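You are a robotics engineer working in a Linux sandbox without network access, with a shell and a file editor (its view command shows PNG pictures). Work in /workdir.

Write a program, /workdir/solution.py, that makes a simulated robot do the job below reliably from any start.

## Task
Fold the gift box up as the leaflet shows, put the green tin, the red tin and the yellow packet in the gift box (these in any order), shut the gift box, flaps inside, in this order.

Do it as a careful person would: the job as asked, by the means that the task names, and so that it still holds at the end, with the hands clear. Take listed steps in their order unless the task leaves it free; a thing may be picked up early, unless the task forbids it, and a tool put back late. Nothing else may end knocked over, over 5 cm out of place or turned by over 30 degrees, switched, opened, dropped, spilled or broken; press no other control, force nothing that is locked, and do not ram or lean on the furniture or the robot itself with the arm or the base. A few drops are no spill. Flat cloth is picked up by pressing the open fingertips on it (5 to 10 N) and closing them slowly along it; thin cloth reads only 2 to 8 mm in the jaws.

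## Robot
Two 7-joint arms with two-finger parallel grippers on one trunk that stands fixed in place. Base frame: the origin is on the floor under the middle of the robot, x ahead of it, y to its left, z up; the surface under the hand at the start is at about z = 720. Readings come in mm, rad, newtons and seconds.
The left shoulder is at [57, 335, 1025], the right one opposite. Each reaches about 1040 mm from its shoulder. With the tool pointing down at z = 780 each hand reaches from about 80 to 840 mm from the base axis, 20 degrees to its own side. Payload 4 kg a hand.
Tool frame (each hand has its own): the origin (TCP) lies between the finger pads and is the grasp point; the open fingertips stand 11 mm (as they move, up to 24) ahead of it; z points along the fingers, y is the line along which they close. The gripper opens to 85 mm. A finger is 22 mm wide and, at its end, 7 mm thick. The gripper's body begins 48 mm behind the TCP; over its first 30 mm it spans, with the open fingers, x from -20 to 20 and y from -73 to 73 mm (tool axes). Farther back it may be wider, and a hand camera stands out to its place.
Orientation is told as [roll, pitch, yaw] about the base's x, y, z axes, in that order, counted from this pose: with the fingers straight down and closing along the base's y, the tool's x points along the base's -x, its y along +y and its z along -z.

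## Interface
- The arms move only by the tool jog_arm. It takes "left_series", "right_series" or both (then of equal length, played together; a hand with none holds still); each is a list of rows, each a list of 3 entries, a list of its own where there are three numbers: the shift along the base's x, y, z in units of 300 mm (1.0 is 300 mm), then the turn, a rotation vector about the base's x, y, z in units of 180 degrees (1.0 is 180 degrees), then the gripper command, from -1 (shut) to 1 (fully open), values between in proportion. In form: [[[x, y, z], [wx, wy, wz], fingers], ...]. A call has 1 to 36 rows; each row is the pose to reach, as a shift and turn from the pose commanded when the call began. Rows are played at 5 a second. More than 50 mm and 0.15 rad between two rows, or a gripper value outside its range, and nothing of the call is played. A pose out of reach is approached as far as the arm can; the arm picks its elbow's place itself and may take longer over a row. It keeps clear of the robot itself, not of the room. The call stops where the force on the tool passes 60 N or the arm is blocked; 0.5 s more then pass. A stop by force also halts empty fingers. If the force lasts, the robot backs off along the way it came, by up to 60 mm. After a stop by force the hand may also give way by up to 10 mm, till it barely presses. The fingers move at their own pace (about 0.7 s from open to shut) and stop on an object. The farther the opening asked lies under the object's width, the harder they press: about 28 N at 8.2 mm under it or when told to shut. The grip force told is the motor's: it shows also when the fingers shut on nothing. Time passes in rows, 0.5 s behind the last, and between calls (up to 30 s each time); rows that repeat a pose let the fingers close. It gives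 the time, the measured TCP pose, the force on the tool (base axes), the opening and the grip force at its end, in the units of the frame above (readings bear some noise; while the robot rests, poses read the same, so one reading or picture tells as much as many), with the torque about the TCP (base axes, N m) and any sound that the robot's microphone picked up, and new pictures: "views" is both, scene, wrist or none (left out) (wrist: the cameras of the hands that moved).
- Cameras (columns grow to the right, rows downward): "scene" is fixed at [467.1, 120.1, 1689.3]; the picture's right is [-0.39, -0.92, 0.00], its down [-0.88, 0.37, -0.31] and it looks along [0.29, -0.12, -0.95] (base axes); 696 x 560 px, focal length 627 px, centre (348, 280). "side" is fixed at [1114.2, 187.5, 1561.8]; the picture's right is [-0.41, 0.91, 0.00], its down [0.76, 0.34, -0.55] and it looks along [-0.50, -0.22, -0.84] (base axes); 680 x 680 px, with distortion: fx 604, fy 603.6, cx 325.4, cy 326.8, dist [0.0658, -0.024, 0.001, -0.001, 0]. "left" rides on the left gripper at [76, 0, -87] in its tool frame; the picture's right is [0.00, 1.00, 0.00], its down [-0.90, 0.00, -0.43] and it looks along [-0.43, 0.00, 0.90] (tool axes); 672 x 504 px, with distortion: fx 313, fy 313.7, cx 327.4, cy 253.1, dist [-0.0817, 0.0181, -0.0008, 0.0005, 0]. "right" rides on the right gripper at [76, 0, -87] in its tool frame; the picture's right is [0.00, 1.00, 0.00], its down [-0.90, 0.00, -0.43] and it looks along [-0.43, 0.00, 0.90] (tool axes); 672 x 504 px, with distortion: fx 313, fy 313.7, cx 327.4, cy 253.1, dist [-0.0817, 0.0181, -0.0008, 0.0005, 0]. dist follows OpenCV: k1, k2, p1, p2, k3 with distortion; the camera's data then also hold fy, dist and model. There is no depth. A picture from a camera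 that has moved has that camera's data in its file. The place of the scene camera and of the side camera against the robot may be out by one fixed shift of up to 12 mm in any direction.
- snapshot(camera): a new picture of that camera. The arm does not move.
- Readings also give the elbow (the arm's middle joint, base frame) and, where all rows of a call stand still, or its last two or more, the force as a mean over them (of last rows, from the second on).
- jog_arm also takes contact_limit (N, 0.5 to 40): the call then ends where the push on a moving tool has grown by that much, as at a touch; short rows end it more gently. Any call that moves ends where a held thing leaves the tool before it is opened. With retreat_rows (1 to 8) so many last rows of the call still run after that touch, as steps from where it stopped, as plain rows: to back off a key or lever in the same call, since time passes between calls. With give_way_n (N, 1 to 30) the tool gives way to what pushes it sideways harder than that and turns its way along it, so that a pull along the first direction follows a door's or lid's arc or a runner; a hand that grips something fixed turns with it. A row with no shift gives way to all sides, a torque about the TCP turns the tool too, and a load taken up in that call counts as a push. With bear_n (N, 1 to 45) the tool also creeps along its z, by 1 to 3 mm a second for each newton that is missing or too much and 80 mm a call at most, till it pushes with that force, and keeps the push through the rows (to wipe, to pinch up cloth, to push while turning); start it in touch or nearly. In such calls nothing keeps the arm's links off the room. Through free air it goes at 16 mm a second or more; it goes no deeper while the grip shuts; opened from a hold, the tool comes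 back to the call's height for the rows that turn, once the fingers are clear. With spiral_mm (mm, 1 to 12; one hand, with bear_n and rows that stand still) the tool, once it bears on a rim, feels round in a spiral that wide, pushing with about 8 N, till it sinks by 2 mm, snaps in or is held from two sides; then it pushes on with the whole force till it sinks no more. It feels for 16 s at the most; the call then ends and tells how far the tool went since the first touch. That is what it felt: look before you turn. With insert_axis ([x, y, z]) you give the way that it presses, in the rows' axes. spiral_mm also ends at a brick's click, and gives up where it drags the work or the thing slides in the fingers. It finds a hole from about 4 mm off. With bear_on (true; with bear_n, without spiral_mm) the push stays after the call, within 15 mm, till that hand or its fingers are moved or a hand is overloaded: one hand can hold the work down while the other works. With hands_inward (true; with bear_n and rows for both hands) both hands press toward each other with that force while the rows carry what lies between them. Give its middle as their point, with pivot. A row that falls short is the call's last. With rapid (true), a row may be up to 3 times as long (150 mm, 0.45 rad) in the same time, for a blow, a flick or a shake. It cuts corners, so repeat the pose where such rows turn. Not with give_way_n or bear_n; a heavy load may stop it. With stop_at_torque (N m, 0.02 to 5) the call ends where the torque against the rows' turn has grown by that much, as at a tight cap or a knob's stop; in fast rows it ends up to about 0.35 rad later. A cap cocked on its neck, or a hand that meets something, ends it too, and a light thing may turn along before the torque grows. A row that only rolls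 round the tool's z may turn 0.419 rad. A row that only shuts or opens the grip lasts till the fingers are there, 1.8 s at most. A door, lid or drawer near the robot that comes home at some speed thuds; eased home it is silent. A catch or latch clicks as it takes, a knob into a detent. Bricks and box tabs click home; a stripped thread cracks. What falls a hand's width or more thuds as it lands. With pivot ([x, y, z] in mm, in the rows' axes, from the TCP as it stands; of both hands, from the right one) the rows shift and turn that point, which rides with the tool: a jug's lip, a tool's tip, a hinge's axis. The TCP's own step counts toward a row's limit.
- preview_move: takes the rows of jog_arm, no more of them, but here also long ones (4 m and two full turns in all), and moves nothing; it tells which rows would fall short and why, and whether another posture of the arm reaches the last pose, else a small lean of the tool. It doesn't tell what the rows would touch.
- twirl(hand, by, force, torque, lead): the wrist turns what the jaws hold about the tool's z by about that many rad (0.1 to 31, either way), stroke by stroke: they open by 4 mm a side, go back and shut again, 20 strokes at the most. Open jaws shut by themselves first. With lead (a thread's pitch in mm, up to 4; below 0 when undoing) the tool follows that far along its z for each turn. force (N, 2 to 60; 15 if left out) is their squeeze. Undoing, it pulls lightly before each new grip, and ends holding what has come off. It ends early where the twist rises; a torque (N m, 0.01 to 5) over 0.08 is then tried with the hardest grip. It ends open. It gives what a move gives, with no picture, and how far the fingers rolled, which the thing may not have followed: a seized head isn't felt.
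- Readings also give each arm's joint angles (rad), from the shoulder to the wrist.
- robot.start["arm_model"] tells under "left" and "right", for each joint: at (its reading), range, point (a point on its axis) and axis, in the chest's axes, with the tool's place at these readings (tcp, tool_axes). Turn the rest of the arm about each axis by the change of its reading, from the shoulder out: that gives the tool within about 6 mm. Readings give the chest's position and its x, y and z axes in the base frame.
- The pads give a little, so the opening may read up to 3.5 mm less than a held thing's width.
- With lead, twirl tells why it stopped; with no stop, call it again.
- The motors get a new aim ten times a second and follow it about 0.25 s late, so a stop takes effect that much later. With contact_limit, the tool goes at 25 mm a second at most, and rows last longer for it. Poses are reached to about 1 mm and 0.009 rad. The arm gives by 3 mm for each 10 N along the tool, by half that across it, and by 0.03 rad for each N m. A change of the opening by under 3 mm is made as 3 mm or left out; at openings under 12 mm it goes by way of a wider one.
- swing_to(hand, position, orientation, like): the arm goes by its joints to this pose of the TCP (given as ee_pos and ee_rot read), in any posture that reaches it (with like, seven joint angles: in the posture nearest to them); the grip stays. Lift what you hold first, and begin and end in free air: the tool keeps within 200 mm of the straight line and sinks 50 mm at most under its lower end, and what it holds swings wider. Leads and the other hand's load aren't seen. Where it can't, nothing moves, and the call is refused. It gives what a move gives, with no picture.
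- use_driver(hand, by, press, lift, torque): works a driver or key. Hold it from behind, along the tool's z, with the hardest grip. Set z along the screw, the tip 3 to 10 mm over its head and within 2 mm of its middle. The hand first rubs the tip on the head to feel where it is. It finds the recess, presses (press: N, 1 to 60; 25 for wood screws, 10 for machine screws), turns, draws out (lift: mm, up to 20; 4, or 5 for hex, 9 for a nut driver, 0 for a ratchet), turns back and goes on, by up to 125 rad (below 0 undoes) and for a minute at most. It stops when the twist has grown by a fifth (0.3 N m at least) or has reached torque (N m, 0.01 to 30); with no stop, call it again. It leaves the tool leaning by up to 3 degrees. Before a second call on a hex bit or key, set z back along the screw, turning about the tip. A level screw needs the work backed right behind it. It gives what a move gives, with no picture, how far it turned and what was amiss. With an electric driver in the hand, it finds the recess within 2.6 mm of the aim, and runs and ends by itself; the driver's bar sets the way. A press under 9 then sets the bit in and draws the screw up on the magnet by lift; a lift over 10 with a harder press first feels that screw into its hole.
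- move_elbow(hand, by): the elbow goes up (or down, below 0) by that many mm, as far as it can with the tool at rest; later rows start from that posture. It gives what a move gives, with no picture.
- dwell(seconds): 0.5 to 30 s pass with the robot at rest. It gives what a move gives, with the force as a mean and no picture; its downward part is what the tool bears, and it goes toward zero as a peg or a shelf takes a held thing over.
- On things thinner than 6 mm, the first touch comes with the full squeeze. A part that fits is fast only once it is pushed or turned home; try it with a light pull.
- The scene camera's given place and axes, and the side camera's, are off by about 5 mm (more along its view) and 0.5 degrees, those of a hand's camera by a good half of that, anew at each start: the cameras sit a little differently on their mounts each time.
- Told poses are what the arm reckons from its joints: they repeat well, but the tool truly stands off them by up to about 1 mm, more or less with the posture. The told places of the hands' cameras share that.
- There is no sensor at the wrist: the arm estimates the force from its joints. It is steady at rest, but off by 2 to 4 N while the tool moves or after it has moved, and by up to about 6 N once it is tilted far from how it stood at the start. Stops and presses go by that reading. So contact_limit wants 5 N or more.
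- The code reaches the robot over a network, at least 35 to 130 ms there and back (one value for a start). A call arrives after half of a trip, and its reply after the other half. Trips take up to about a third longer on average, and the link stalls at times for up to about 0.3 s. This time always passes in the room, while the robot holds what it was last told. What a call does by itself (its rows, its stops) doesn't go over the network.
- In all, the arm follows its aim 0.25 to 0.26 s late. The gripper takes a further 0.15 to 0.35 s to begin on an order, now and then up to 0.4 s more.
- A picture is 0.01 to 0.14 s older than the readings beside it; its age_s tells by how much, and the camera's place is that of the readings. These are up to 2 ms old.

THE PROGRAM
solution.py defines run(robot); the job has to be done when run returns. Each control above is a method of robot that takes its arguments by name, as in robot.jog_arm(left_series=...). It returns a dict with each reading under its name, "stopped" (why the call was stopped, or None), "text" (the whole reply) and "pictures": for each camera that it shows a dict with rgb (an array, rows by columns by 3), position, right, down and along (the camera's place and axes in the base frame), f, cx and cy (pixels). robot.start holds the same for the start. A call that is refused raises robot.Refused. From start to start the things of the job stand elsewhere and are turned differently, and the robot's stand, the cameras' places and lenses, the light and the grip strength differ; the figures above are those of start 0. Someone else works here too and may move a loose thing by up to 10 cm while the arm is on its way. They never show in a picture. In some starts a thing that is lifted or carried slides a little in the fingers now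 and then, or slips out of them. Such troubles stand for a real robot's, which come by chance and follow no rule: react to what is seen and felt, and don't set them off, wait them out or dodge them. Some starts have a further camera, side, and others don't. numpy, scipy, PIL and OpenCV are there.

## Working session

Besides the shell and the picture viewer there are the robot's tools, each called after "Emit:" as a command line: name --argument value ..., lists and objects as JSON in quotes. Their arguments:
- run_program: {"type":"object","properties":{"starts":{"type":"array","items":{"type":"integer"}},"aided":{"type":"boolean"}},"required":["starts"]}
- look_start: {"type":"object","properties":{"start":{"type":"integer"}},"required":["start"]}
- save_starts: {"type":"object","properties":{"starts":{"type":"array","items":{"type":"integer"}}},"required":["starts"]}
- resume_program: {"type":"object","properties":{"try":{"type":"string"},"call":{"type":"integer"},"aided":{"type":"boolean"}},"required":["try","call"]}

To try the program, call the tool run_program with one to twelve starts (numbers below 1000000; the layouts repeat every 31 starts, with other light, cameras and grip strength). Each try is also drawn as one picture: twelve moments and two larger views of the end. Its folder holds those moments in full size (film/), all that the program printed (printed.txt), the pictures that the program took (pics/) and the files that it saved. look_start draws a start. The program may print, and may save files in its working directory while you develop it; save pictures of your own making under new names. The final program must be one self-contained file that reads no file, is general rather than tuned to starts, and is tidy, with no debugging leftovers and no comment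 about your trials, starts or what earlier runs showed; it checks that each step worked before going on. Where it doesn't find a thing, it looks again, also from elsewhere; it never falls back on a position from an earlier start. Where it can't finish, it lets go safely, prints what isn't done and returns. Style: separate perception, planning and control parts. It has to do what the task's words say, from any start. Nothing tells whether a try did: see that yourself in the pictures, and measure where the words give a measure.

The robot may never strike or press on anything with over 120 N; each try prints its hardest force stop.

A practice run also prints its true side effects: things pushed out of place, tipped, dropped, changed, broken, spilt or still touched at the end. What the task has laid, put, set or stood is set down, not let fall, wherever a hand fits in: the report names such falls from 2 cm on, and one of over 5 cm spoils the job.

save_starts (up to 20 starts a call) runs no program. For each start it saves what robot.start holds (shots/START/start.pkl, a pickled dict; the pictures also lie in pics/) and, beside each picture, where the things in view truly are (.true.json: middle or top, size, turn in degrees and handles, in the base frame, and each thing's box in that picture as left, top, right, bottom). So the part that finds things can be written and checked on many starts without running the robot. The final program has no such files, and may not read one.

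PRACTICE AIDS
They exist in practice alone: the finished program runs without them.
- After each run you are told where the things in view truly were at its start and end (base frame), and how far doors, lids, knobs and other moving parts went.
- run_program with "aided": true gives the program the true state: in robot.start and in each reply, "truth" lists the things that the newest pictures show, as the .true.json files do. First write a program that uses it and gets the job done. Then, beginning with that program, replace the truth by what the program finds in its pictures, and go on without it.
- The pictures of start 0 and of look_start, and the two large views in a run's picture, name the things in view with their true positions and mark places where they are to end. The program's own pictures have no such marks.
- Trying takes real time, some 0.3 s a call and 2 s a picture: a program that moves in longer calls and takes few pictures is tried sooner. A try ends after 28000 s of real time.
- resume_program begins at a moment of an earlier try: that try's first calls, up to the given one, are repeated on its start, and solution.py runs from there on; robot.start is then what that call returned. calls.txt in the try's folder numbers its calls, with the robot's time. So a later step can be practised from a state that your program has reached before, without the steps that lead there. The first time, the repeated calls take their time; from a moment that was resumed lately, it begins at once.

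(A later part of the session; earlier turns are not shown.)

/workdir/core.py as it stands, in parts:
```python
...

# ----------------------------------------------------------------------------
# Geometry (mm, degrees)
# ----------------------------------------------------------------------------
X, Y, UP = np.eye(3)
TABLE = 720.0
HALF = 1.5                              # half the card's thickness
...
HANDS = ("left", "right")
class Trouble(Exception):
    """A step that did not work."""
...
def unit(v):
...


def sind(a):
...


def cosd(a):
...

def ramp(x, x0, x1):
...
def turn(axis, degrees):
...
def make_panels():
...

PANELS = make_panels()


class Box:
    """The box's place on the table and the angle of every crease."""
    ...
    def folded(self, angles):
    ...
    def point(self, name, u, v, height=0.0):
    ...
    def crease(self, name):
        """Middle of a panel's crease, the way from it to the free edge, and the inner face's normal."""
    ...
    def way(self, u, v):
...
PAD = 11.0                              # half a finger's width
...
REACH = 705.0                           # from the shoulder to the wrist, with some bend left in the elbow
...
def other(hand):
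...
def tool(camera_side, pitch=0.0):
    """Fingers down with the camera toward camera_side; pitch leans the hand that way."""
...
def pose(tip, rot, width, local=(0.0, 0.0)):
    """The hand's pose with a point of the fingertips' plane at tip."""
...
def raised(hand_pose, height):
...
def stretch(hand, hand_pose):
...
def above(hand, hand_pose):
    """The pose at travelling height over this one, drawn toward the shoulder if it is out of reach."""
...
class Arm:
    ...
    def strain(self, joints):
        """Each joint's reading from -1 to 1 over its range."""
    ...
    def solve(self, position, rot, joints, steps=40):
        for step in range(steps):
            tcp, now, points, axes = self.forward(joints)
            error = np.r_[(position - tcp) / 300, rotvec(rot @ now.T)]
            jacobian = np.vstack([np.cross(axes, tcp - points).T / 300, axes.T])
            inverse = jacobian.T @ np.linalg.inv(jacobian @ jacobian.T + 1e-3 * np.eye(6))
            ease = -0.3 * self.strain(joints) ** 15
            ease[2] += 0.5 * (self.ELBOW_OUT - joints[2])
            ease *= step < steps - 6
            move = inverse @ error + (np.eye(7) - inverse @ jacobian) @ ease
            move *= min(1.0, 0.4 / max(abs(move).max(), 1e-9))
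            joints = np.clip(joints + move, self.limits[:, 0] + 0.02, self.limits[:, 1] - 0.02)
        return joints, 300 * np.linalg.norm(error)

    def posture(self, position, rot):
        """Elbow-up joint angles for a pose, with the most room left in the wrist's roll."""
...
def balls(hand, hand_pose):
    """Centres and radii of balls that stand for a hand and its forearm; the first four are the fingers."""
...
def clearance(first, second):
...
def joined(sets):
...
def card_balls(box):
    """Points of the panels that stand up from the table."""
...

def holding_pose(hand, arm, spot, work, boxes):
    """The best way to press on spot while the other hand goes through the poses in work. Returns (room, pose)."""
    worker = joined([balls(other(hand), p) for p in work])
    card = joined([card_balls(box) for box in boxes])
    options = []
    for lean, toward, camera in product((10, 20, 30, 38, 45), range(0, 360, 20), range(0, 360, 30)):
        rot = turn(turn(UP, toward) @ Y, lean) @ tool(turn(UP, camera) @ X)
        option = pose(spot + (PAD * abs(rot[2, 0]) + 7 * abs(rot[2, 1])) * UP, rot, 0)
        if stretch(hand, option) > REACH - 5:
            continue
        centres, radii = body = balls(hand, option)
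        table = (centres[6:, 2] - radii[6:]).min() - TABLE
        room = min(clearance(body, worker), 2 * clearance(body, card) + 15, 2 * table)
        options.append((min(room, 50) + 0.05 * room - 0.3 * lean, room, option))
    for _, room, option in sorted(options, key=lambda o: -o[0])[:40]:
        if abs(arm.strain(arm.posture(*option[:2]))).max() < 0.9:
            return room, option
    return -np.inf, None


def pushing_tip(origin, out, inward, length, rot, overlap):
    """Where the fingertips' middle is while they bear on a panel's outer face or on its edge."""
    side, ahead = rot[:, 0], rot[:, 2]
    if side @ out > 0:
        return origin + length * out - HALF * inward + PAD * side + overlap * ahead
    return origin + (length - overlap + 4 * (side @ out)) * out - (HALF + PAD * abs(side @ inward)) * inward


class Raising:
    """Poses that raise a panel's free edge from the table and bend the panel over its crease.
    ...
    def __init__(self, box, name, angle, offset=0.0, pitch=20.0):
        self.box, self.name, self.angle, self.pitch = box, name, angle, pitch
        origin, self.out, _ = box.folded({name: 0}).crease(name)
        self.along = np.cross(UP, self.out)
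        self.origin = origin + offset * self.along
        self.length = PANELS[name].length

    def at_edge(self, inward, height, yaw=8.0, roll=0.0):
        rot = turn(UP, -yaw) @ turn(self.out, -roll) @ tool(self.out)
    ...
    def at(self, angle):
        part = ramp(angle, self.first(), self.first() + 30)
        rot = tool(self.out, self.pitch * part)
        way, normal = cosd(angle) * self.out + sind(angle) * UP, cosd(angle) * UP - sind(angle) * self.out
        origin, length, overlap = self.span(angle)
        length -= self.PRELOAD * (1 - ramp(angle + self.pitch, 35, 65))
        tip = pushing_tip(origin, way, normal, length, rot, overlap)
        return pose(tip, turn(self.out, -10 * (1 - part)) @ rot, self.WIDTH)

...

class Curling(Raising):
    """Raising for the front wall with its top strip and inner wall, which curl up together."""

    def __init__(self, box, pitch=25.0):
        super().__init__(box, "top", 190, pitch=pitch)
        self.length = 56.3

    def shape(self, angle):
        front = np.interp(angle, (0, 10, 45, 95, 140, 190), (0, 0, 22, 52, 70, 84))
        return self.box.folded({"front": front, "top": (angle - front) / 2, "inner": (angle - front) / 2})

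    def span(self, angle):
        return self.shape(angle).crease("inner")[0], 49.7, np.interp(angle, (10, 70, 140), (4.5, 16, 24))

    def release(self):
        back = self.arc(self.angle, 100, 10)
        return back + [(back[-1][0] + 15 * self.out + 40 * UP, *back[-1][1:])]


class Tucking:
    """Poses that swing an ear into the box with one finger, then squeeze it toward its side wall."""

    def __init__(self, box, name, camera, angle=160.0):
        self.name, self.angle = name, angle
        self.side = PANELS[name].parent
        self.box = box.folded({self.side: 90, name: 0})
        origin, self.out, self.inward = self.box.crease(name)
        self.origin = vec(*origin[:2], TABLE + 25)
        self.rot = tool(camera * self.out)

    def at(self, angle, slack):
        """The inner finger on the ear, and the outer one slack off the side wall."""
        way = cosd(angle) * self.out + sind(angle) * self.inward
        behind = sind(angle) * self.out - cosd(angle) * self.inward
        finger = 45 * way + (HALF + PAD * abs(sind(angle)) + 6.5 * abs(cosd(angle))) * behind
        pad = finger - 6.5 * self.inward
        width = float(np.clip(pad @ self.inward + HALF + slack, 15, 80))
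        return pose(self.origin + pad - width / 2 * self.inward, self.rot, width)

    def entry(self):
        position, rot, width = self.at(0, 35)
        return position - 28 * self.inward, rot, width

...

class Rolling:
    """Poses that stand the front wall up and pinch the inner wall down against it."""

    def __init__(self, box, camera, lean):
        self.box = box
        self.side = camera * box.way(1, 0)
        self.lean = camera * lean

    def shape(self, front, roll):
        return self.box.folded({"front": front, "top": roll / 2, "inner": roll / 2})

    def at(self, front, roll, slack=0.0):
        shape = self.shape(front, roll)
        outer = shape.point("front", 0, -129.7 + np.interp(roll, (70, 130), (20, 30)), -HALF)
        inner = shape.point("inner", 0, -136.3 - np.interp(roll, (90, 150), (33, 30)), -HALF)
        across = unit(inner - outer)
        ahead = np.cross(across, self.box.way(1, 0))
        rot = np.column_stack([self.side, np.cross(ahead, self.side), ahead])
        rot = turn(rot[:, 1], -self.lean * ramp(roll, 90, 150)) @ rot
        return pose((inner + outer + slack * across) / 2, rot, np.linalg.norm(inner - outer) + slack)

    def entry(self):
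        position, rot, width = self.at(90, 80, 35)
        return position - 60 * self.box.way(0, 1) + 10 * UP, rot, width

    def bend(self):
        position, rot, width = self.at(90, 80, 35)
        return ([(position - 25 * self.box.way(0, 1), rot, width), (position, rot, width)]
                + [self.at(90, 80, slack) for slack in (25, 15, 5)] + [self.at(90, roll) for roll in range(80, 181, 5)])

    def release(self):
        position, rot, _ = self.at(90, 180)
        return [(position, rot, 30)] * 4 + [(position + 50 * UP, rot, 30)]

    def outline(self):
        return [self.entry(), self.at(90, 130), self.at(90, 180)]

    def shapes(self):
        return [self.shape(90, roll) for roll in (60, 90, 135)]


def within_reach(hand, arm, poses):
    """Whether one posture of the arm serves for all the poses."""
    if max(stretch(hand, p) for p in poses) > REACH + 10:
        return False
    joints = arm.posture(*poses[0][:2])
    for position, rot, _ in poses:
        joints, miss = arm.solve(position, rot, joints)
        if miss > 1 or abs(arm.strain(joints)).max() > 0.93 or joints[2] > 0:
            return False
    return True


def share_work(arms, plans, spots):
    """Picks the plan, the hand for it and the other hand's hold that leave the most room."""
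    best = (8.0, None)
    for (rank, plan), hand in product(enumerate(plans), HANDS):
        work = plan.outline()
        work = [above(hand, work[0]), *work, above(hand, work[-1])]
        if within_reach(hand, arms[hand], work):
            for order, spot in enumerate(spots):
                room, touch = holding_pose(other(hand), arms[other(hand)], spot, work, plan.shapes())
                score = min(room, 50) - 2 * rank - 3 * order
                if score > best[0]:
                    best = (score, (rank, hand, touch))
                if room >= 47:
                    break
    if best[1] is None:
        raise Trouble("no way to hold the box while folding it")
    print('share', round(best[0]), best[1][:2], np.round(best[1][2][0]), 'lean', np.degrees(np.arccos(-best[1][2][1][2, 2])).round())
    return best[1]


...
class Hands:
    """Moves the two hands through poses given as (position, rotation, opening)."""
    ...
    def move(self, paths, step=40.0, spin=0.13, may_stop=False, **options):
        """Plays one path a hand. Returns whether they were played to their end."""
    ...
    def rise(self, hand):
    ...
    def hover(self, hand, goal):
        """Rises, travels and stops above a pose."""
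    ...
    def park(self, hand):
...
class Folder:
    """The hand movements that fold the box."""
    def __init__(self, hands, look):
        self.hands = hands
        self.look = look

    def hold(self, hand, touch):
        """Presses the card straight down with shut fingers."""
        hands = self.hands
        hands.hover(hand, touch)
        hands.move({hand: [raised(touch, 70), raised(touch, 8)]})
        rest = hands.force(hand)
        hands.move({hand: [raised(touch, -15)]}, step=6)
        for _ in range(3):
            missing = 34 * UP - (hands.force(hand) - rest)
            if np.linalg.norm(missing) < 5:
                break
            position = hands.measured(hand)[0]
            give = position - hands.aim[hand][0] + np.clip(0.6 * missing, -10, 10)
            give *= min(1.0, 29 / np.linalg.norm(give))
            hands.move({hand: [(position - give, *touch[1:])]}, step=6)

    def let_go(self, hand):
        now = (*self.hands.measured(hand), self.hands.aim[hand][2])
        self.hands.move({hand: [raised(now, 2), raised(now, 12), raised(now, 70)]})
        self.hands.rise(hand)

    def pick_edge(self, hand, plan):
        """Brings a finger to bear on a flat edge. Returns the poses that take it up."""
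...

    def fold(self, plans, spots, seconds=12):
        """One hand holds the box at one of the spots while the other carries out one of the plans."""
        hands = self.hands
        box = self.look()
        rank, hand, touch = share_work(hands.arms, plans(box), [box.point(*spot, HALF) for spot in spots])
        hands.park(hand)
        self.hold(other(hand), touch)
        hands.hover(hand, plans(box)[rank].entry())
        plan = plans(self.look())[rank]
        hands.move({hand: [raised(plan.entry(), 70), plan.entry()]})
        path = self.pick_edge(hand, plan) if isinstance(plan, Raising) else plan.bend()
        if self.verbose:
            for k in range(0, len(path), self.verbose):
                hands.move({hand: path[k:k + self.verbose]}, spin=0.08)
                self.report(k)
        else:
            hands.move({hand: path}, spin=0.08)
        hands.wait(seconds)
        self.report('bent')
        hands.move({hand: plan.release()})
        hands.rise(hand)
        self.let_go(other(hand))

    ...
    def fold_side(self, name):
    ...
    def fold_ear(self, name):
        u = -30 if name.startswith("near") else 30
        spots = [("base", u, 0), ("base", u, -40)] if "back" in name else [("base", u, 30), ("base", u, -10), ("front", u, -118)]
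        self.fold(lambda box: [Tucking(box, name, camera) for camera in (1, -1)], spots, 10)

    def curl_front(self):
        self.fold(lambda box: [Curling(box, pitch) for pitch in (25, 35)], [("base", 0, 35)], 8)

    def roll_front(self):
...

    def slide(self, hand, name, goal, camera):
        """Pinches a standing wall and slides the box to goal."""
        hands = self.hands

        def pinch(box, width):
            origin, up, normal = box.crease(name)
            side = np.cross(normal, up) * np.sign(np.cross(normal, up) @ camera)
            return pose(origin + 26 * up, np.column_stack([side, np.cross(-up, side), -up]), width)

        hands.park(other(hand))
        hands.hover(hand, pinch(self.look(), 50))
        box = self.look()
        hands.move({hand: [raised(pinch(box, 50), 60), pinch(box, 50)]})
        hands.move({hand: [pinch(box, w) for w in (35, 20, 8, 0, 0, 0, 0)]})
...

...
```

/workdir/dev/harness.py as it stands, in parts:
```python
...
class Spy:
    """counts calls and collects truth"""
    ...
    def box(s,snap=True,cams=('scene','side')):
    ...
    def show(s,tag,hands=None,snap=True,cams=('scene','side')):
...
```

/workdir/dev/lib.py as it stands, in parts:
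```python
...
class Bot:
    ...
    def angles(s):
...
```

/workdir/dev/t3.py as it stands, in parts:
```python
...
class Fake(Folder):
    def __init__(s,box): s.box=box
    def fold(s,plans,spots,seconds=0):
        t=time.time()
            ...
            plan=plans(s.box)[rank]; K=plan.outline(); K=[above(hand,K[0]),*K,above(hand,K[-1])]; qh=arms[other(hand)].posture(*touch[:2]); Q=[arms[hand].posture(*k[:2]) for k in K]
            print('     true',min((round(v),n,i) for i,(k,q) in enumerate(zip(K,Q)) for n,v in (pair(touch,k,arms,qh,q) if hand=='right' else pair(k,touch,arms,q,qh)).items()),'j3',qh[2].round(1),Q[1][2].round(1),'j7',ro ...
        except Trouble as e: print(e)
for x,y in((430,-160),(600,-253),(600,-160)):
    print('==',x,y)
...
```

Emit:
resume_program --try "019_start22" --call 155 --aided true

```text
start 22: the program ran to its end; ended at 443 s after 88 calls; force stops 0; side effects: none; picture: runs/020_start22/film.png
truly, at the start (base frame, mm): gift box middle [664.0, -268.0, 721.0], turned 163.0 degrees; green tin middle [795.0, 42.0, 735.0], turned -88.0 degrees; gift box inside top [664.0, -270.0, 723.0], turned 163.0 degrees; red tin middle [700.0, 38.0, 735.0], turned -88.0 degrees; yellow packet middle [600.0, 35.0, 735.0], turned -88.0 degrees; gift box right back ear middle [526.0, -333.0, 721.0], turned to 0.0 degrees (shut 90.0, open 0.0); gift box right side middle [556.0, -235.0, 721.0], turned to -0.0 degrees (shut 90.0, open 0.0); gift box right lid wing middle [507.0, -434.0, 721.0], turned to 0.0 degrees (shut 90.0, open 0.0); narrow parts board middle [695.0, 38.0, 723.0], turned -88.0 degrees; gift box back wall middle [634.0, -367.0, 721.0], turned to -0.0 degrees (shut 90.0, open 0.0); gift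 box right front ear middle [586.0, -137.0, 721.0], turned to -0.0 degrees (shut 90.0, open 0.0); gift box lid middle [606.0, -461.0, 721.0], turned to 0.0 degrees (shut 90.0, open 0.0); gift box front wall middle [694.0, -169.0, 721.0], turned to -0.0 degrees (shut 90.0, open 0.0); gift box wall top middle [703.0, -141.0, 721.0], turned to -0.0 degrees (shut 90.0, open 0.0); gift box lid flap middle [579.0, -550.0, 721.0], turned to 0.0 degrees (shut 90.0, open 0.0); gift box left back ear middle [743.0, -399.0, 721.0], turned to 0.0 degrees (shut 90.0, open 0.0)
truly, at the end (base frame, mm): gift box middle [587.0, -261.0, 721.0], turned -180.0 degrees; green tin middle [795.0, 42.0, 735.0], turned -88.0 degrees; gift box inside top [587.0, -262.0, 723.0], turned -180.0 degrees; red tin middle [700.0, 38.0, 735.0], turned -88.0 degrees; yellow packet middle [600.0, 35.0, 735.0], turned -88.0 degrees; gift box inner wall middle [587.0, -144.0, 797.0], turned to 1.3 degrees (shut 90.0, open 0.0); gift box wall top middle [587.0, -157.0, 771.0], turned to 1.1 degrees (shut 90.0, open 0.0); gift box right front ear middle [515.0, -191.0, 758.0], turned to 96.2 degrees (shut 90.0, open 0.0); gift box front wall middle [587.0, -171.0, 745.0], turned to 61.0 degrees (shut 90.0, open 0.0); gift box left back ear middle [659.0, -331.0, 758.0], turned to 94.9 degrees (shut 90.0, open 0.0); gift box right back ear middle [515.0, -332.0, 758.0], turned to 94.8 degrees (shut 90.0, open 0.0); gift box left front ear middle [658.0, -190.0, 758.0], turned to 94.3 degrees (shut 90.0, open 0.0); gift box left side middle [685.0, -260.0, 746.0], turned to 64.4 degrees (shut 90.0, open 0.0); gift box back wall middle [587.0, -364.0, 722.0], turned to 0.1 degrees (shut 90.0, open 0.0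); gift box right side middle [489.0, -261.0, 745.0], turned to 64.0 degrees (shut 90.0, open 0.0); gift box lid middle [587.0, -462.0, 722.0], turned to -0.2 degrees (shut 90.0, open 0.0)
truly, parts that move: gift box right back ear turns from 90 (shut) to 0 (open) degrees: 0 at the start, 0 to 159.6 on the way, 94.8 at the end; gift box right side turns from 90 (shut) to 0 (open) degrees: -0 at the start, -0 to 132.9 on the way, 64 at the end; gift box right lid wing turns from 90 (shut) to 0 (open) degrees: 0 at the start, 0 to 0 on the way, 0 at the end; gift box back wall turns from 90 (shut) to 0 (open) degrees: -0 at the start, -0.4 to 0.2 on the way, 0.1 at the end; gift box right front ear turns from 90 (shut) to 0 (open) degrees: -0 at the start, -0 to 161.2 on the way, 96.2 at the end; gift box lid turns from 90 (shut) to 0 (open) degrees: 0 at the start, -0.2 to 0.1 on the way, -0.2 at the end; gift box front wall turns from 90 (shut) to 0 (open) degrees: -0 at the start, -0.2 to 107 on the way, 61 at the end; gift box wall top turns from 90 (shut) to 0 (open) degrees: -0 at the start, -17 to 26.9 on the way, 1.1 at the end
,1 e=2,8,-1 | r F=-1,-0,32 e=8,-1,21
[175] 6: 588,-260,179 t0 NS=79 FS=80 NBE=95 FBE=95 NFE=96 FFE=94 front=4 top=5 inner=4 | l F=1,10,0 e=2,8,-2 | r F=-1,-0,32 e=8,-1,21
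[178] 12: 588,-261,179 t0 NS=79 FS=80 NBE=95 FBE=95 NFE=96 FFE=94 front=22 top=13 inner=12 | l F=1,6,2 e=1,3,-1 | r F=-1,-0,32 e=8,-1,21
[181] 18: 588,-261,179 t0 NS=79 FS=80 NBE=95 FBE=95 NFE=96 FFE=94 front=49 top=9 inner=7 | l F=-0,2,0 e=-0,0,-0 | r F=-1,-0,32 e=8,-1,21
[184] 24: 588,-261,179 t0 NS=79 FS=80 NBE=95 FBE=95 NFE=96 FFE=94 front=72 top=7 inner=6 | l F=1,4,1 e=-0,1,-0 | r F=-1,-0,32 e=8,-1,21
[187] 30: 588,-261,179 t0 NS=79 FS=80 NBE=95 FBE=95 NFE=96 FFE=96 front=91 top=6 inner=5 | l F=1,3,2 e=0,-0,-0 | r F=-1,-0,32 e=8,-1,21
[190] 36: 588,-261,179 t0 NS=76 FS=72 NBE=95 FBE=95 NFE=145 FFE=131 front=100 top=14 inner=10 | l F=2,5,6 e=1,1,4 | r F=-1,-0,32 e=8,-1,21
[193] 42: 588,-261,179 t0 NS=70 FS=69 NBE=95 FBE=95 NFE=150 FFE=146 front=104 top=27 inner=11 | l F=1,5,5 e=1,1,3 | r F=-1,-1,32 e=8,-1,21
[196] bent: 588,-261,179 t0 NS=64 FS=63 NBE=95 FBE=95 NFE=144 FFE=143 front=107 top=24 inner=9 | l F=2,2,4 e=0,-0,3 | r F=-1,-0,32 e=8,-1,21
[202] curled: 587,-261,179 t0 NS=64 FS=64 NBE=95 FBE=95 NFE=96 FFE=94 front=61 top=12 inner=1
share 41 (2, 'left') [ 588. -308.  750.] lean 30.0
[216] 0: 588,-261,179 t0 NS=64 FS=64 NBE=95 FBE=95 NFE=96 FFE=94 front=88 top=-12 inner=-9 | l F=-2,6,10 e=0,0,7 | r F=-2,1,30 e=5,-0,19
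[219] 4: 588,-261,179 t0 NS=64 FS=64 NBE=95 FBE=95 NFE=96 FFE=94 front=88 top=-14 inner=-11 | l F=-1,4,9 e=0,-0,7 | r F=-3,1,30 e=5,-0,19
[222] 8: 588,-261,179 t0 NS=64 FS=64 NBE=95 FBE=95 NFE=96 FFE=94 front=91 top=-14 inner=-11 | l F=5,5,11 e=7,1,11 | r F=-3,1,30 e=5,-0,19
[225] 12: 588,-261,179 t0 NS=64 FS=64 NBE=95 FBE=95 NFE=99 FFE=99 front=94 top=-16 inner=-12 | l F=13,4,13 e=12,2,15 | r F=-3,0,31 e=5,-0,19
[228] 16: 587,-261,180 t0 NS=64 FS=64 NBE=95 FBE=95 NFE=108 FFE=108 front=98 top=-17 inner=-13 | l F=13,5,15 e=13,2,16 | r F=-3,2,31 e=5,0,19
[231] 20: 587,-261,-180 t0 NS=64 FS=64 NBE=95 FBE=95 NFE=111 FFE=111 front=98 top=-12 inner=-9 | l F=10,3,17 e=10,-0,18 | r F=-3,2,31 e=5,0,19
[234] 24: 587,-261,-180 t0 NS=64 FS=64 NBE=95 FBE=95 NFE=109 FFE=109 front=98 top=-9 inner=-7 | l F=10,1,19 e=10,-1,19 | r F=-3,2,31 e=5,0,19
[237] bent: 587,-261,-180 t0 NS=64 FS=64 NBE=95 FBE=95 NFE=109 FFE=109 front=98 top=-9 inner=-7 | l F=10,1,19 e=10,-1,19 | r F=-3,2,31 e=5,0,19
[243] rolled: 587,-261,-180 t0 NS=64 FS=64 NBE=95 FBE=95 NFE=96 FFE=94 front=61 top=1 inner=1
```

```bash
cd /workdir && python3 - <<'E'
s=open('core.py').read()
a=s.index("class Curling("); b=s.index("class Tucking:")
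s=s[:a]+'''class Creasing(Raising):
    """Raising for the inner wall, which bends over both creases of the narrow top strip."""

    def __init__(self, box, pitch):
        super().__init__(box, "top", 130, pitch=pitch)
        self.length = 56.3

    def shape(self, angle):
        return self.box.folded({"front": 0, "top": angle / 2, "inner": angle / 2})

    def span(self, angle):
        return self.shape(angle).crease("inner")[0], 49.7, super().span(angle)[2]


'''+s[b:]
a=s.index("class Rolling:"); b=s.index("def within_reach(")
s=s[:a]+'''class Rolling:
    """Poses that scoop the front wall up with one finger, then pinch the inner wall down against it."""

    def __init__(self, box, camera, lean):
        self.box = box
        self.side = camera * box.way(1, 0)
        self.lean = camera * lean

    def shape(self, front, roll):
        return self.box.folded({"front": front, "top": roll / 2, "inner": roll / 2})

    def between(self, outer, inner, lean=0.0):
        """The pose with one fingertip at each of two points."""
        ahead = np.cross(unit(inner - outer), self.box.way(1, 0))
        rot = np.column_stack([self.side, np.cross(ahead, self.side), ahead])
        return pose((inner + outer) / 2, turn(rot[:, 1], -lean) @ rot, np.linalg.norm(inner - outer))

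    def scoop(self, outer, width=80.0):
        return self.between(outer, outer + width * unit(self.box.way(0, 1) + UP))

    def on_front(self, front, height):
        return self.shape(front, 0).point("front", 0, -76.5 - height, -HALF)

    def pinch(self, roll):
        inner = self.shape(90, roll).point("inner", 0, -136.3 - np.interp(roll, (90, 150), (33, 30)), -HALF)
        outer = self.on_front(90, np.interp(roll, (70, 130), (33, 23)))
        return self.between(outer, inner, self.lean * ramp(roll, 90, 150))

    def entry(self):
        return self.scoop(self.box.point("base", 0, -152, 11))

    def bend(self):
        under = [self.scoop(self.box.point("base", 0, v, 11)) for v in (-140, -132, -124, -116)]
        up = [self.scoop(self.on_front(a, np.interp(a, (20, 90), (41, 33)))) for a in range(20, 91, 10)]
        closing = [self.scoop(self.on_front(90, 33), width) for width in (70, 60)]
        return under + up + closing + [self.pinch(roll) for roll in range(80, 181, 5)]

    def release(self):
        position, rot, _ = self.pinch(180)
        return [(position, rot, 30)] * 4 + [(position + 50 * UP, rot, 30)]

    def outline(self):
        return [self.entry(), self.scoop(self.on_front(90, 33)), self.pinch(130), self.pinch(180)]

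    def shapes(self):
        return [self.shape(90, roll) for roll in (75, 135)]


'''+s[b:]
s=s.replace('''    def curl_front(self):
        self.fold(lambda box: [Curling(box, pitch) for pitch in (25, 35)], [("base", 0, 35)], 8)
''','''    def crease_roll(self):
        self.fold(lambda box: [Creasing(box, pitch) for pitch in (25, 35)], [("front", 0, -87)], 10)
''')
s=s.replace("camera, angle=160.0","camera, angle=150.0").replace("finger = 45 * way","finger = 43 * way")
s=s.replace('[("base", u, 30), ("base", u, -10), ("front", u, -118)]','[("base", u, 30), ("base", u, -10), ("base", 1.6 * u, -40)]')
open('core.py','w').write(s)
t=open('dev/t3.py').read()
t=t[:t.index("for x,y in")]+'''
for x,y in((420,-200),(590,-253),(590,-200)):
    print('==',x,y)
    f=Fake(Box(x,y,180,{'near side':79})); f.fold_side('far side'); f.box.angles['far side']=79
    for n in('near back ear','far back ear'): f.box.angles[n]=89
    f.crease_roll(); f.box.angles.update(top=38,inner=38)
    for n in('far front ear','near front ear'): print(n,end=' '); f.fold_ear(n); f.box.angles[n]=89
    f.roll_front()
'''
t=t.replace("('base','front','top','inner')","('base','front')")
open('dev/t3.py','w').write(t)
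E
python3 dev/t3.py
```

```text
== 420 -200
share 50 (0, 'right') [ 397. -200.  749.] lean 20.0
     true (54, 'hh', 3) j3 -0.7 -0.7 j7 -0.9 [{}] 4.2
share 28 (0, 'right') [ 412. -128.  748.] lean 45.0
     true (19, 'hh', 3) j3 -0.7 -0.7 j7 0.0 [{'near side/link': np.float64(3.7), 'near side/body': np.float64(1.0)}] 1.9
far front ear share 49 (0, 'left') [ 391. -234.  749.] lean 10.0
     true (26, 'hh', 4) j3 -0.6 -0.7 j7 -2.6 [{}] 4.2
near front ear share 46 (0, 'right') [ 456. -225.  750.] lean 20.0
     true (17, 'hh', 4) j3 -0.7 -0.7 j7 -0.2 [{}] 3.4
share 38 (2, 'left') [ 424. -242.  749.] lean 20.0
     true (28, 'hh', 4) j3 -0.7 -0.7 j7 1.5 [{}] 4.6
== 590 -253
share 44 (3, 'right') [ 564. -249.  750.] lean 30.0
     true (40, 'hh', 3) j3 -0.7 -0.7 j7 -0.5 [{}] 2.7
share 27 (0, 'left') [ 588. -178.  750.] lean 30.0
     true (23, 'hh', 3) j3 -0.7 -0.7 j7 -2.4 [{}] 1.5
far front ear share 45 (0, 'right') [ 551. -275.  750.] lean 30.0
     true (29, 'hh', 4) j3 -0.7 -0.7 j7 1.1 [{}] 2.1
near front ear share 49 (0, 'left') [ 619. -287.  749.] lean 10.0
     true (26, 'hh', 4) j3 -0.7 -0.6 j7 -2.8 [{}] 4.0
share 38 (2, 'left') [ 594. -295.  749.] lean 20.0
     true (28, 'hh', 4) j3 -0.7 -0.9 j7 2.7 [{}] 2.2
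== 590 -200
share 44 (3, 'right') [ 564. -196.  750.] lean 30.0
     true (40, 'hh', 3) j3 -0.7 -0.7 j7 -0.5 [{}] 2.0
share 27 (0, 'left') [ 588. -125.  750.] lean 30.0
     true (23, 'hh', 3) j3 -0.7 -0.7 j7 -2.4 [{}] 1.5
far front ear no way to hold the box while folding it
near front ear share 49 (0, 'left') [ 619. -234.  749.] lean 10.0
     true (26, 'hh', 4) j3 -0.7 -0.6 j7 -2.8 [{}] 4.3
share 38 (2, 'left') [ 594. -242.  749.] lean 20.0
     true (28, 'hh', 4) j3 -0.7 -0.5 j7 -2.8 [{}] 2.9
```

```bash
cd /workdir && python3 - <<'E'
s=open('core.py').read()
s=s.replace("ease = -0.3 * self.strain(joints) ** 15","ease = -0.5 * self.strain(joints) ** 21")
s=s.replace("abs(arm.strain(joints)).max() > 0.93 or joints[2] > 0","abs(arm.strain(joints)).max() > 0.98 or joints[2] > 0")
s=s.replace('''        return position - 28 * self.inward, rot, width''','''        return position - self.sag * self.inward, rot, width''')
s=s.replace('''        self.box = box.folded({self.side: 90, name: 0})
''','''        self.sag = 12 + 52 * cosd(box.angles[self.side])
        self.box = box.folded({self.side: 90, name: 0})
''')
open('core.py','w').write(s)
t=open('dev/t3.py').read()
t=t.replace("((420,-200),(590,-253),(590,-200))","((420,-220),(500,-220),(590,-220))")
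open('dev/t3.py','w').write(t)
E
python3 dev/t3.py
cat > solution.py <<'E'
import sys; sys.path.insert(0,'/workdir/dev')
from harness import *
def run(robot):
    spy=Spy(robot,110); hands=Hands(spy); f=Folder(hands,lambda: spy.box())
    f.report=lambda tag: spy.show(tag,hands)
    try:
        f.crease_roll(); spy.show('creased')
        for n in('far front ear','near front ear'):
            f.fold_ear(n); spy.show(n)
        f.verbose=5
        f.roll_front(); spy.show('rolled')
    except Trouble as e: print('TROUBLE',e)
E
```

```text
== 420 -220
share 50 (0, 'right') [ 397. -220.  749.] lean 20.0
     true (54, 'hh', 3) j3 -0.7 -0.7 j7 -0.9 [{}] 4.3
share 27 (0, 'right') [ 413. -146.  749.] lean 38.0
     true (25, 'hh', 3) j3 -0.7 -0.7 j7 0.0 [{'near side/body': np.float64(7.9)}] 2.0
far front ear share 49 (0, 'left') [ 391. -254.  749.] lean 10.0
     true (26, 'hh', 4) j3 -0.7 -0.7 j7 -2.6 [{}] 4.6
near front ear share 49 (0, 'left') [ 449. -254.  749.] lean 10.0
     true (26, 'hh', 4) j3 -0.7 -0.9 j7 2.9 [{}] 5.6
share 38 (2, 'left') [ 424. -262.  749.] lean 20.0
     true (28, 'hh', 4) j3 -0.7 -0.7 j7 1.6 [{}] 4.7
== 500 -220
share 50 (0, 'right') [ 477. -220.  749.] lean 20.0
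     true (54, 'hh', 3) j3 -0.7 -0.7 j7 -0.7 [{}] 3.9
share 27 (0, 'left') [ 498. -145.  750.] lean 30.0
     true (23, 'hh', 3) j3 -0.6 -0.7 j7 -2.6 [{}] 2.0
far front ear share 47 (0, 'right') [ 464. -215.  750.] lean 20.0
     true (37, 'hh', 4) j3 -0.7 -0.7 j7 0.8 [{}] 2.1
near front ear share 49 (0, 'left') [ 529. -254.  749.] lean 10.0
     true (26, 'hh', 4) j3 -0.7 -0.4 j7 -2.9 [{}] 5.1
share 38 (2, 'left') [ 504. -262.  749.] lean 20.0
     true (28, 'hh', 4) j3 -0.7 -0.6 j7 -2.6 [{}] 4.6
== 590 -220
share 44 (3, 'right') [ 564. -216.  750.] lean 30.0
     true (40, 'hh', 3) j3 -0.7 -0.7 j7 -0.5 [{}] 2.9
share 27 (0, 'left') [ 588. -145.  750.] lean 30.0
     true (23, 'hh', 3) j3 -0.7 -0.7 j7 -2.4 [{}] 1.8
far front ear share 45 (0, 'right') [ 551. -242.  750.] lean 30.0
     true (29, 'hh', 4) j3 -0.7 -0.7 j7 1.0 [{}] 2.3
near front ear share 49 (0, 'left') [ 619. -254.  749.] lean 10.0
     true (26, 'hh', 4) j3 -0.7 -0.6 j7 -2.8 [{}] 4.3
share 38 (2, 'left') [ 594. -262.  749.] lean 20.0
     true (28, 'hh', 4) j3 -0.7 -0.9 j7 2.8 [{}] 3.6
```

Emit:
resume_program --try "019_start22" --call 110 --aided true

```text
start 22: the program ran to its end; ended at 455 s after 110 calls; force stops 0; side effects: none; picture: runs/021_start22/film.png
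truly, at the start (base frame, mm): gift box middle [664.0, -268.0, 721.0], turned 163.0 degrees; green tin middle [795.0, 42.0, 735.0], turned -88.0 degrees; gift box inside top [664.0, -270.0, 723.0], turned 163.0 degrees; red tin middle [700.0, 38.0, 735.0], turned -88.0 degrees; yellow packet middle [600.0, 35.0, 735.0], turned -88.0 degrees; gift box right back ear middle [526.0, -333.0, 721.0], turned to 0.0 degrees (shut 90.0, open 0.0); gift box right side middle [556.0, -235.0, 721.0], turned to -0.0 degrees (shut 90.0, open 0.0); gift box right lid wing middle [507.0, -434.0, 721.0], turned to 0.0 degrees (shut 90.0, open 0.0); narrow parts board middle [695.0, 38.0, 723.0], turned -88.0 degrees; gift box back wall middle [634.0, -367.0, 721.0], turned to -0.0 degrees (shut 90.0, open 0.0); gift box right front ear middle [586.0, -137.0, 721.0], turned to -0.0 degrees (shut 90.0, open 0.0); gift box lid middle [606.0, -461.0, 721.0], turned to 0.0 degrees (shut 90.0, open 0.0); gift box front wall middle [694.0, -169.0, 721.0], turned to -0.0 degrees (shut 90.0, open 0.0); gift box wall top middle [703.0, -141.0, 721.0], turned to -0.0 degrees (shut 90.0, open 0.0); gift box lid flap middle [579.0, -550.0, 721.0], turned to 0.0 degrees (shut 90.0, open 0.0); gift box left back ear middle [743.0, -399.0, 721.0], turned to 0.0 degrees (shut 90.0, open 0.0)
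truly, at the end (base frame, mm): gift box middle [590.0, -263.0, 721.0], turned 179.0 degrees; green tin middle [795.0, 42.0, 735.0], turned -88.0 degrees; gift box inside top [590.0, -265.0, 723.0], turned 179.0 degrees; red tin middle [700.0, 38.0, 735.0], turned -88.0 degrees; yellow packet middle [600.0, 35.0, 735.0], turned -88.0 degrees; gift box inner wall middle [592.0, -136.0, 755.0], turned to 2.3 degrees (shut 90.0, open 0.0); gift box left back ear middle [652.0, -335.0, 753.0], turned to 94.8 degrees (shut 90.0, open 0.0); gift box right back ear middle [525.0, -333.0, 754.0], turned to 94.8 degrees (shut 90.0, open 0.0); gift box right front ear middle [499.0, -159.0, 747.0], turned to 1.0 degrees (shut 90.0, open 0.0); gift box left side middle [682.0, -265.0, 748.0], turned to 78.8 degrees (shut 90.0, open 0.0); gift box front wall middle [592.0, -160.0, 722.0], turned to 1.0 degrees (shut 90.0, open 0.0); gift box wall top middle [592.0, -134.0, 726.0], turned to 90.7 degrees (shut 90.0, open 0.0); gift box left front ear middle [683.0, -162.0, 748.0], turned to 0.8 degrees (shut 90.0, open 0.0); gift box right side middle [497.0, -262.0, 747.0], turned to 75.9 degrees (shut 90.0, open 0.0); gift box back wall middle [589.0, -367.0, 722.0], turned to 0.1 degrees (shut 90.0, open 0.0); gift box lid middle [588.0, -465.0, 722.0], turned to -0.1 degrees (shut 90.0, open 0.0)
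truly, parts that move: gift box right back ear turns from 90 (shut) to 0 (open) degrees: 0 at the start, 0 to 159.6 on the way, 94.8 at the end; gift box right side turns from 90 (shut) to 0 (open) degrees: -0 at the start, -0 to 132.9 on the way, 75.9 at the end; gift box right lid wing turns from 90 (shut) to 0 (open) degrees: 0 at the start, 0 to 0 on the way, 0 at the end; gift box back wall turns from 90 (shut) to 0 (open) degrees: -0 at the start, -0.9 to 0.2 on the way, 0.1 at the end; gift box right front ear turns from 90 (shut) to 0 (open) degrees: -0 at the start, -0.1 to 1.1 on the way, 1 at the end; gift box lid turns from 90 (shut) to 0 (open) degrees: 0 at the start, -0.2 to 0.1 on the way, -0.1 at the end; gift box front wall turns from 90 (shut) to 0 (open) degrees: -0 at the start, -0 to 2 on the way, 1 at the end; gift box wall top turns from 90 (shut) to 0 (open) degrees: -0 at the start, -0 to 153.7 on the way, 90.7 at the end
share 27 (0, 'left') [ 587. -182.  750.] lean 30.0
push 9.7
[127] bent: 590,-258,180 t0 NS=79 FS=80 NBE=95 FBE=95 front=2 top=113 inner=10 | l F=1,4,-1 e=0,2,-2 | r F=0,0,30 e=5,1,18
[133] creased: 589,-258,180 t0 NS=79 FS=80 NBE=95 FBE=95 top=66 inner=2
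share 45 (0, 'right') [ 550. -280.  750.] lean 30.0
[150] bent: 580,-262,-175 t0 NS=78 FS=80 NBE=95 FBE=95 top=65 inner=2 | l F=-3,-3,25 e=-0,-13,27 | r F=0,2,0 e=-0,0,-0
[156] far front ear: 580,-262,-175 t0 NS=78 FS=80 NBE=95 FBE=95 top=65 inner=2
share 45 (0, 'left') [ 615. -255.  750.] lean 20.0
[172] bent: 591,-263,179 t0 NS=75 FS=79 NBE=95 FBE=95 top=64 inner=2 | l F=-1,1,1 e=-0,0,0 | r F=7,-2,29 e=12,-2,21
[178] near front ear: 590,-263,179 t0 NS=76 FS=79 NBE=95 FBE=95 top=64 inner=2
share 36 (2, 'left') [ 596. -303.  750.] lean 20.0
[193] 0: 590,-263,179 t0 NS=76 FS=79 NBE=95 FBE=95 front=2 top=121 inner=3 | l F=-1,12,1 e=1,6,-2 | r F=-2,1,34 e=7,0,21
[196] 5: 591,-263,179 t0 NS=76 FS=79 NBE=95 FBE=95 front=2 top=135 inner=8 | l F=1,4,1 e=0,1,0 | r F=-2,2,34 e=7,0,21
[199] 10: 591,-263,179 t0 NS=76 FS=79 NBE=95 FBE=95 top=144 inner=8 | l F=1,2,1 e=0,0,1 | r F=-2,1,34 e=7,0,21
[202] 15: 591,-263,179 t0 NS=76 FS=79 NBE=95 FBE=95 top=147 inner=8 | l F=0,2,1 e=-0,-1,1 | r F=-2,1,34 e=7,0,21
[205] 20: 591,-263,179 t0 NS=76 FS=79 NBE=95 FBE=95 top=152 inner=7 | l F=2,1,2 e=0,0,1 | r F=-2,1,34 e=7,0,21
[208] 25: 591,-263,179 t0 NS=76 FS=79 NBE=95 FBE=95 top=154 inner=7 | l F=2,1,1 e=-0,-0,0 | r F=-2,2,35 e=7,0,21
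[211] 30: 591,-263,179 t0 NS=76 FS=79 NBE=95 FBE=95 top=153 inner=7 | l F=0,2,2 e=-0,0,-0 | r F=-2,2,35 e=7,0,21
[214] bent: 591,-263,179 t0 NS=76 FS=79 NBE=95 FBE=95 top=153 inner=7 | l F=-1,2,2 e=0,0,0 | r F=-2,2,34 e=7,0,21
[220] rolled: 590,-263,179 t0 NS=76 FS=79 NBE=95 FBE=95 top=91 inner=2
```

```bash
cd /workdir
python3 - <<'E'
s=open('core.py').read()
a=s.index("class Creasing("); b=s.index("class Tucking:")
s=s[:a]+'''class Kinking:
    """Poses that pinch the inner wall and bend it by pushing the raised front wall back down."""

    def __init__(self, box, camera, lean):
        self.box = box
        self.side = camera * box.way(1, 0)
        self.lean = camera * lean

    def shape(self, part):
        goal = {"front": 4.0, "top": 15.0, "inner": 88.0}
        return self.box.folded({n: self.box.angles[n] + part * (goal[n] - self.box.angles[n]) for n in goal})

    def at(self, part, width, depth=25.0):
        origin, way, _ = self.shape(part).crease("inner")
        rot = np.column_stack([self.side, np.cross(-way, self.side), -way])
        return pose(origin + depth * way, turn(rot[:, 1], -self.lean) @ rot, width)

    def entry(self):
        return self.at(0, 50, 75)

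    def bend(self):
        return ([self.at(0, width) for width in (50, 35, 20, 8, 0, 0, 0, 0)]
                + [self.at(part, 0) for part in np.linspace(0, 1, 16)])

    def release(self):
        position, rot, _ = self.at(1, 0)
        eased = self.box.folded({"front": 25, "top": 5, "inner": 62}).crease("inner")
        position, rot = pose(eased[0] + 25 * eased[1], turn(self.box.way(1, 0), 15) @ rot, 0)[:2]
        return [(position, rot, width) for width in (0, 30, 60, 60, 60)] + [(position + 75 * UP, rot, 60)]

    def outline(self):
        return [self.entry(), self.at(0, 50), self.at(1, 0), self.release()[-1]]

    def shapes(self):
        return [self.shape(1)]


'''+s[b:]
s=s.replace('''        self.length = PANELS[name].length

    def at_edge''','''        self.length = FRONT_CHAIN if name == "front" else PANELS[name].length

    def at_edge''')
s=s.replace("PANELS = make_panels()\n","PANELS = make_panels()\nFRONT_CHAIN = 109.5                     # the front wall with its top strip and the inner wall\n")
s=s.replace('''    def span(self, angle):
        """Where the panel that is pushed begins, how long it is and how far the fingers reach over it."""
        return self.origin, self.length, 4.5 + 9.5 * ramp(angle, self.first(), 70)

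''','')
s=s.replace('''        origin, length, overlap = self.span(angle)
        length -= self.PRELOAD * (1 - ramp(angle + self.pitch, 35, 65))
        tip = pushing_tip(origin, way, normal, length, rot, overlap)
''','''        length = self.length - self.PRELOAD * (1 - ramp(angle + self.pitch, 35, 65))
        tip = pushing_tip(self.origin, way, normal, length, rot, 4.5 + 9.5 * ramp(angle, self.first(), 70))
''')
a=s.index("    def shape(self, front, roll):"); b=s.index("def within_reach(")
s=s[:a]+'''    def shape(self, front, roll):
        inner = min(roll, 80 + roll / 18)
        return self.box.folded({"front": front, "top": roll - inner, "inner": inner})

    def between(self, outer, inner, lean=0.0):
        """The pose with one fingertip at each of two points."""
        ahead = np.cross(unit(inner - outer), self.box.way(1, 0))
        rot = np.column_stack([self.side, np.cross(ahead, self.side), ahead])
        return pose((inner + outer) / 2, turn(rot[:, 1], -lean) @ rot, np.linalg.norm(inner - outer))

    def on_front(self, front, height=33.0):
        return self.shape(front, 0).point("front", 0, -76.5 - height, -HALF)

    def scoop(self, front, width=84.0):
        outer = self.on_front(front)
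        return self.between(outer, outer + width * (cosd(56) * self.box.way(0, 1) + sind(56) * UP))

    def pinch(self, roll):
        inner = self.shape(90, roll).point("inner", 0, -136.3 - 30, -HALF)
        outer = self.on_front(90, np.interp(roll, (70, 130), (33, 23)))
        return self.between(outer, inner, self.lean * ramp(roll, 90, 150))

    def first(self):
        return max(25.0, self.box.angles["front"] - 8)

    def entry(self):
        position, rot, width = self.scoop(self.first())
        return position - 55 * rot[:, 2], rot, width

    def bend(self):
        return ([self.scoop(front) for front in np.linspace(self.first(), 90, 8)]
                + [self.scoop(90, width) for width in (75, 65, 58, 58)] + [self.pinch(roll) for roll in range(70, 181, 5)])

    def release(self):
        position, rot, _ = self.pinch(180)
        return [(position, rot, 30)] * 4 + [(position + 50 * UP, rot, 30)]

    def outline(self):
        return [self.entry(), self.scoop(90), self.pinch(130), self.pinch(180)]

    def shapes(self):
        return [self.shape(90, roll) for roll in (75, 135)]


'''+s[b:]
a=s.index("def share_work("); b=s.index("# ----------------------------------------------------------------------------\n# Control")
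s=s[:a]+'''def share_work(arms, plans, spots, held=None):
    """Picks the plan, the hand for it and the other hand's hold that leave the most room.

    held is a hold that is already taken, as (hand, pose). It is kept if it leaves room enough.
    """
    best = (8.0, None)
    for (rank, plan), hand in product(enumerate(plans), HANDS):
        work = plan.outline()
        work = [above(hand, work[0]), *work, above(hand, work[-1])]
        if not within_reach(hand, arms[hand], work):
            continue
        worker, card = joined([balls(hand, p) for p in work]), joined([card_balls(box) for box in plan.shapes()])
        if held and held[0] != hand and room_for(*held, worker, card) > 30:
            print('kept', rank, hand)
            return rank, hand, held[1]
        for order, spot in enumerate(spots):
            if best[0] >= 47 - 2 * rank - 3 * order:
                break
            room, touch = holding_pose(other(hand), arms[other(hand)], spot, worker, card)
            score = min(room, 50) - 2 * rank - 3 * order
            if score > best[0]:
                best = (score, (rank, hand, touch))
    if best[1] is None:
        raise Trouble("no way to hold the box while folding it")
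    print('share', round(best[0]), best[1][:2], np.round(best[1][2][0]), 'lean', np.degrees(np.arccos(-best[1][2][1][2, 2])).round())
    return best[1]


'''+s[b:]
a=s.index("def holding_pose("); b=s.index("def pushing_tip(")
s=s[:a]+'''def room_for(hand, touch, worker, card):
    """How well a holding hand keeps clear of the working hand, the raised card and the table."""
    centres, radii = body = balls(hand, touch)
    table = (centres[6:, 2] - radii[6:]).min() - TABLE
    return min(clearance(body, worker), 2 * clearance(body, card) + 15, 2 * table)


def holding_pose(hand, arm, spot, worker, card):
    """The best way to press on spot with shut fingers, as (room, pose)."""
    options = []
    for lean, toward, camera in product((10, 20, 30, 38, 45), range(0, 360, 20), range(0, 360, 30)):
        rot = turn(turn(UP, toward) @ Y, lean) @ tool(turn(UP, camera) @ X)
        touch = pose(spot + (PAD * abs(rot[2, 0]) + 7 * abs(rot[2, 1])) * UP, rot, 0)
        if stretch(hand, touch) < REACH - 5:
            room = room_for(hand, touch, worker, card)
            options.append((min(room, 50) + 0.05 * room - 0.3 * lean, room, touch))
    for _, room, touch in sorted(options, key=lambda o: -o[0])[:40]:
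        if abs(arm.strain(arm.posture(*touch[:2]))).max() < 0.9:
            return room, touch
    return -np.inf, None


'''+s[b:]
s=s.replace('''        self.look = look

''','''        self.look = look
        self.held = None

''')
s=s.replace('''    def let_go(self, hand):
        now =''','''    def let_go(self):
        if not self.held:
            return
        hand, self.held = self.held[0], None
        now =''')
s=s.replace('''        hands.hover(hand, touch)
        hands.move({hand: [raised(touch, 70)''','''        hands.hover(hand, touch)
        self.held = (hand, touch)
        hands.move({hand: [raised(touch, 70)''')
s=s.replace('''    def fold(self, plans, spots, seconds=12):''','''    def fold(self, plans, spots, seconds=12, keep=False):''')
s=s.replace('''        rank, hand, touch = share_work(hands.arms, plans(box), [box.point(*spot, HALF) for spot in spots])
        hands.park(hand)
        self.hold(other(hand), touch)
''','''        rank, hand, touch = share_work(hands.arms, plans(box), [box.point(*spot, HALF) for spot in spots],
                                       self.held if keep else None)
        if not self.held or touch is not self.held[1]:
            self.let_go()
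            hands.park(hand)
            self.hold(other(hand), touch)
''')
s=s.replace('''        hands.rise(hand)
        self.let_go(other(hand))
''','''        hands.rise(hand)
''')
s=s.replace("for camera in (1, -1)], spots, 10)","for camera in (1, -1)], spots, 10, True)")
a=s.index("    def crease_roll("); b=s.index("    def slide(")
s=s[:a]+'''    def raise_front(self):
        self.fold(lambda box: [Raising(box, "front", 88, 0, pitch) for pitch in (20, 30)], [("base", 0, 35)], 6)

    def kink_front(self):
        self.fold(lambda box: [Kinking(box, camera, lean) for lean in (0, 15, 30) for camera in (1, -1)], [("base", 0, 35)], 8, True)

    def roll_front(self):
        self.fold(lambda box: [Rolling(box, camera, lean) for lean in (0, 15, 30) for camera in (1, -1)], [("base", 0, 35)], 1, True)

'''+s[b:]
s=s.replace('''        hands.park(other(hand))
        hands.hover(hand, pinch''','''        self.let_go()
        hands.park(other(hand))
        hands.hover(hand, pinch''')
open('core.py','w').write(s)
t=open('dev/t3.py').read()
t=t[:t.index("for x,y in")]+'''
for x,y in((420,-220),(590,-253)):
    print('==',x,y)
    f=Fake(Box(x,y,180,{n:79 if 'side' in n else 89 for n in PANELS if 'side' in n or 'ear' in n.split()}))
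    f.raise_front(); f.box.angles.update(front=52); f.kink_front(); f.box.angles.update(front=35,inner=55,top=3)
    f.roll_front()
k=Kinking(f.box,1,0)
for p in k.bend()[-1:]+k.release()[:1]: print(p[0].round(),p[1][:,2].round(2))
'''
t=t.replace("seconds=0)","seconds=0,keep=0)")
open('dev/t3.py','w').write(t)
E
python3 dev/t3.py
cat > solution.py <<'E'
import sys; sys.path.insert(0,'/workdir/dev')
from harness import *
def run(robot):
    spy=Spy(robot,155); hands=Hands(spy); f=Folder(hands,lambda: spy.box())
    f.report=lambda tag: spy.show(tag,hands)
    try:
        f.raise_front(); spy.show('raised')
        f.verbose=8
        f.kink_front(); spy.show('kinked')
        f.verbose=5
        f.roll_front(); spy.show('rolled')
        f.let_go(); spy.show('free')
    except Trouble as e: print('TROUBLE',e)
E
```

```text
== 420 -220
share 50 (0, 'left') [ 424. -255.  749.] lean 10.0
     true (45, 'hh', 2) j3 -0.7 -0.6 j7 -2.8 [{}] 1.2
share 48 (0, 'left') [ 416. -262.  750.] lean 20.0
     true (40, 'hh', 3) j3 -0.5 -0.9 j7 2.3 [{}] 1.5
share 38 (4, 'left') [ 426. -260.  750.] lean 20.0
     true (32, 'hh', 2) j3 -0.7 -0.7 j7 1.6 [{}] 5.2
== 590 -253
share 50 (0, 'left') [ 594. -288.  749.] lean 10.0
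     true (45, 'hh', 2) j3 -0.7 -0.7 j7 -2.4 [{}] 1.1
share 46 (2, 'left') [ 598. -291.  750.] lean 20.0
     true (41, 'hh', 3) j3 -0.7 -0.8 j7 2.0 [{}] 1.6
share 36 (3, 'left') [ 594. -295.  749.] lean 20.0
     true (28, 'hh', 4) j3 -0.7 -0.7 j7 0.4 [{}] 1.5
[ 590. -132.  774.] [ 0.    0.29 -0.96]
[ 590. -124.  796.] [ 0.    0.03 -1.  ]
```

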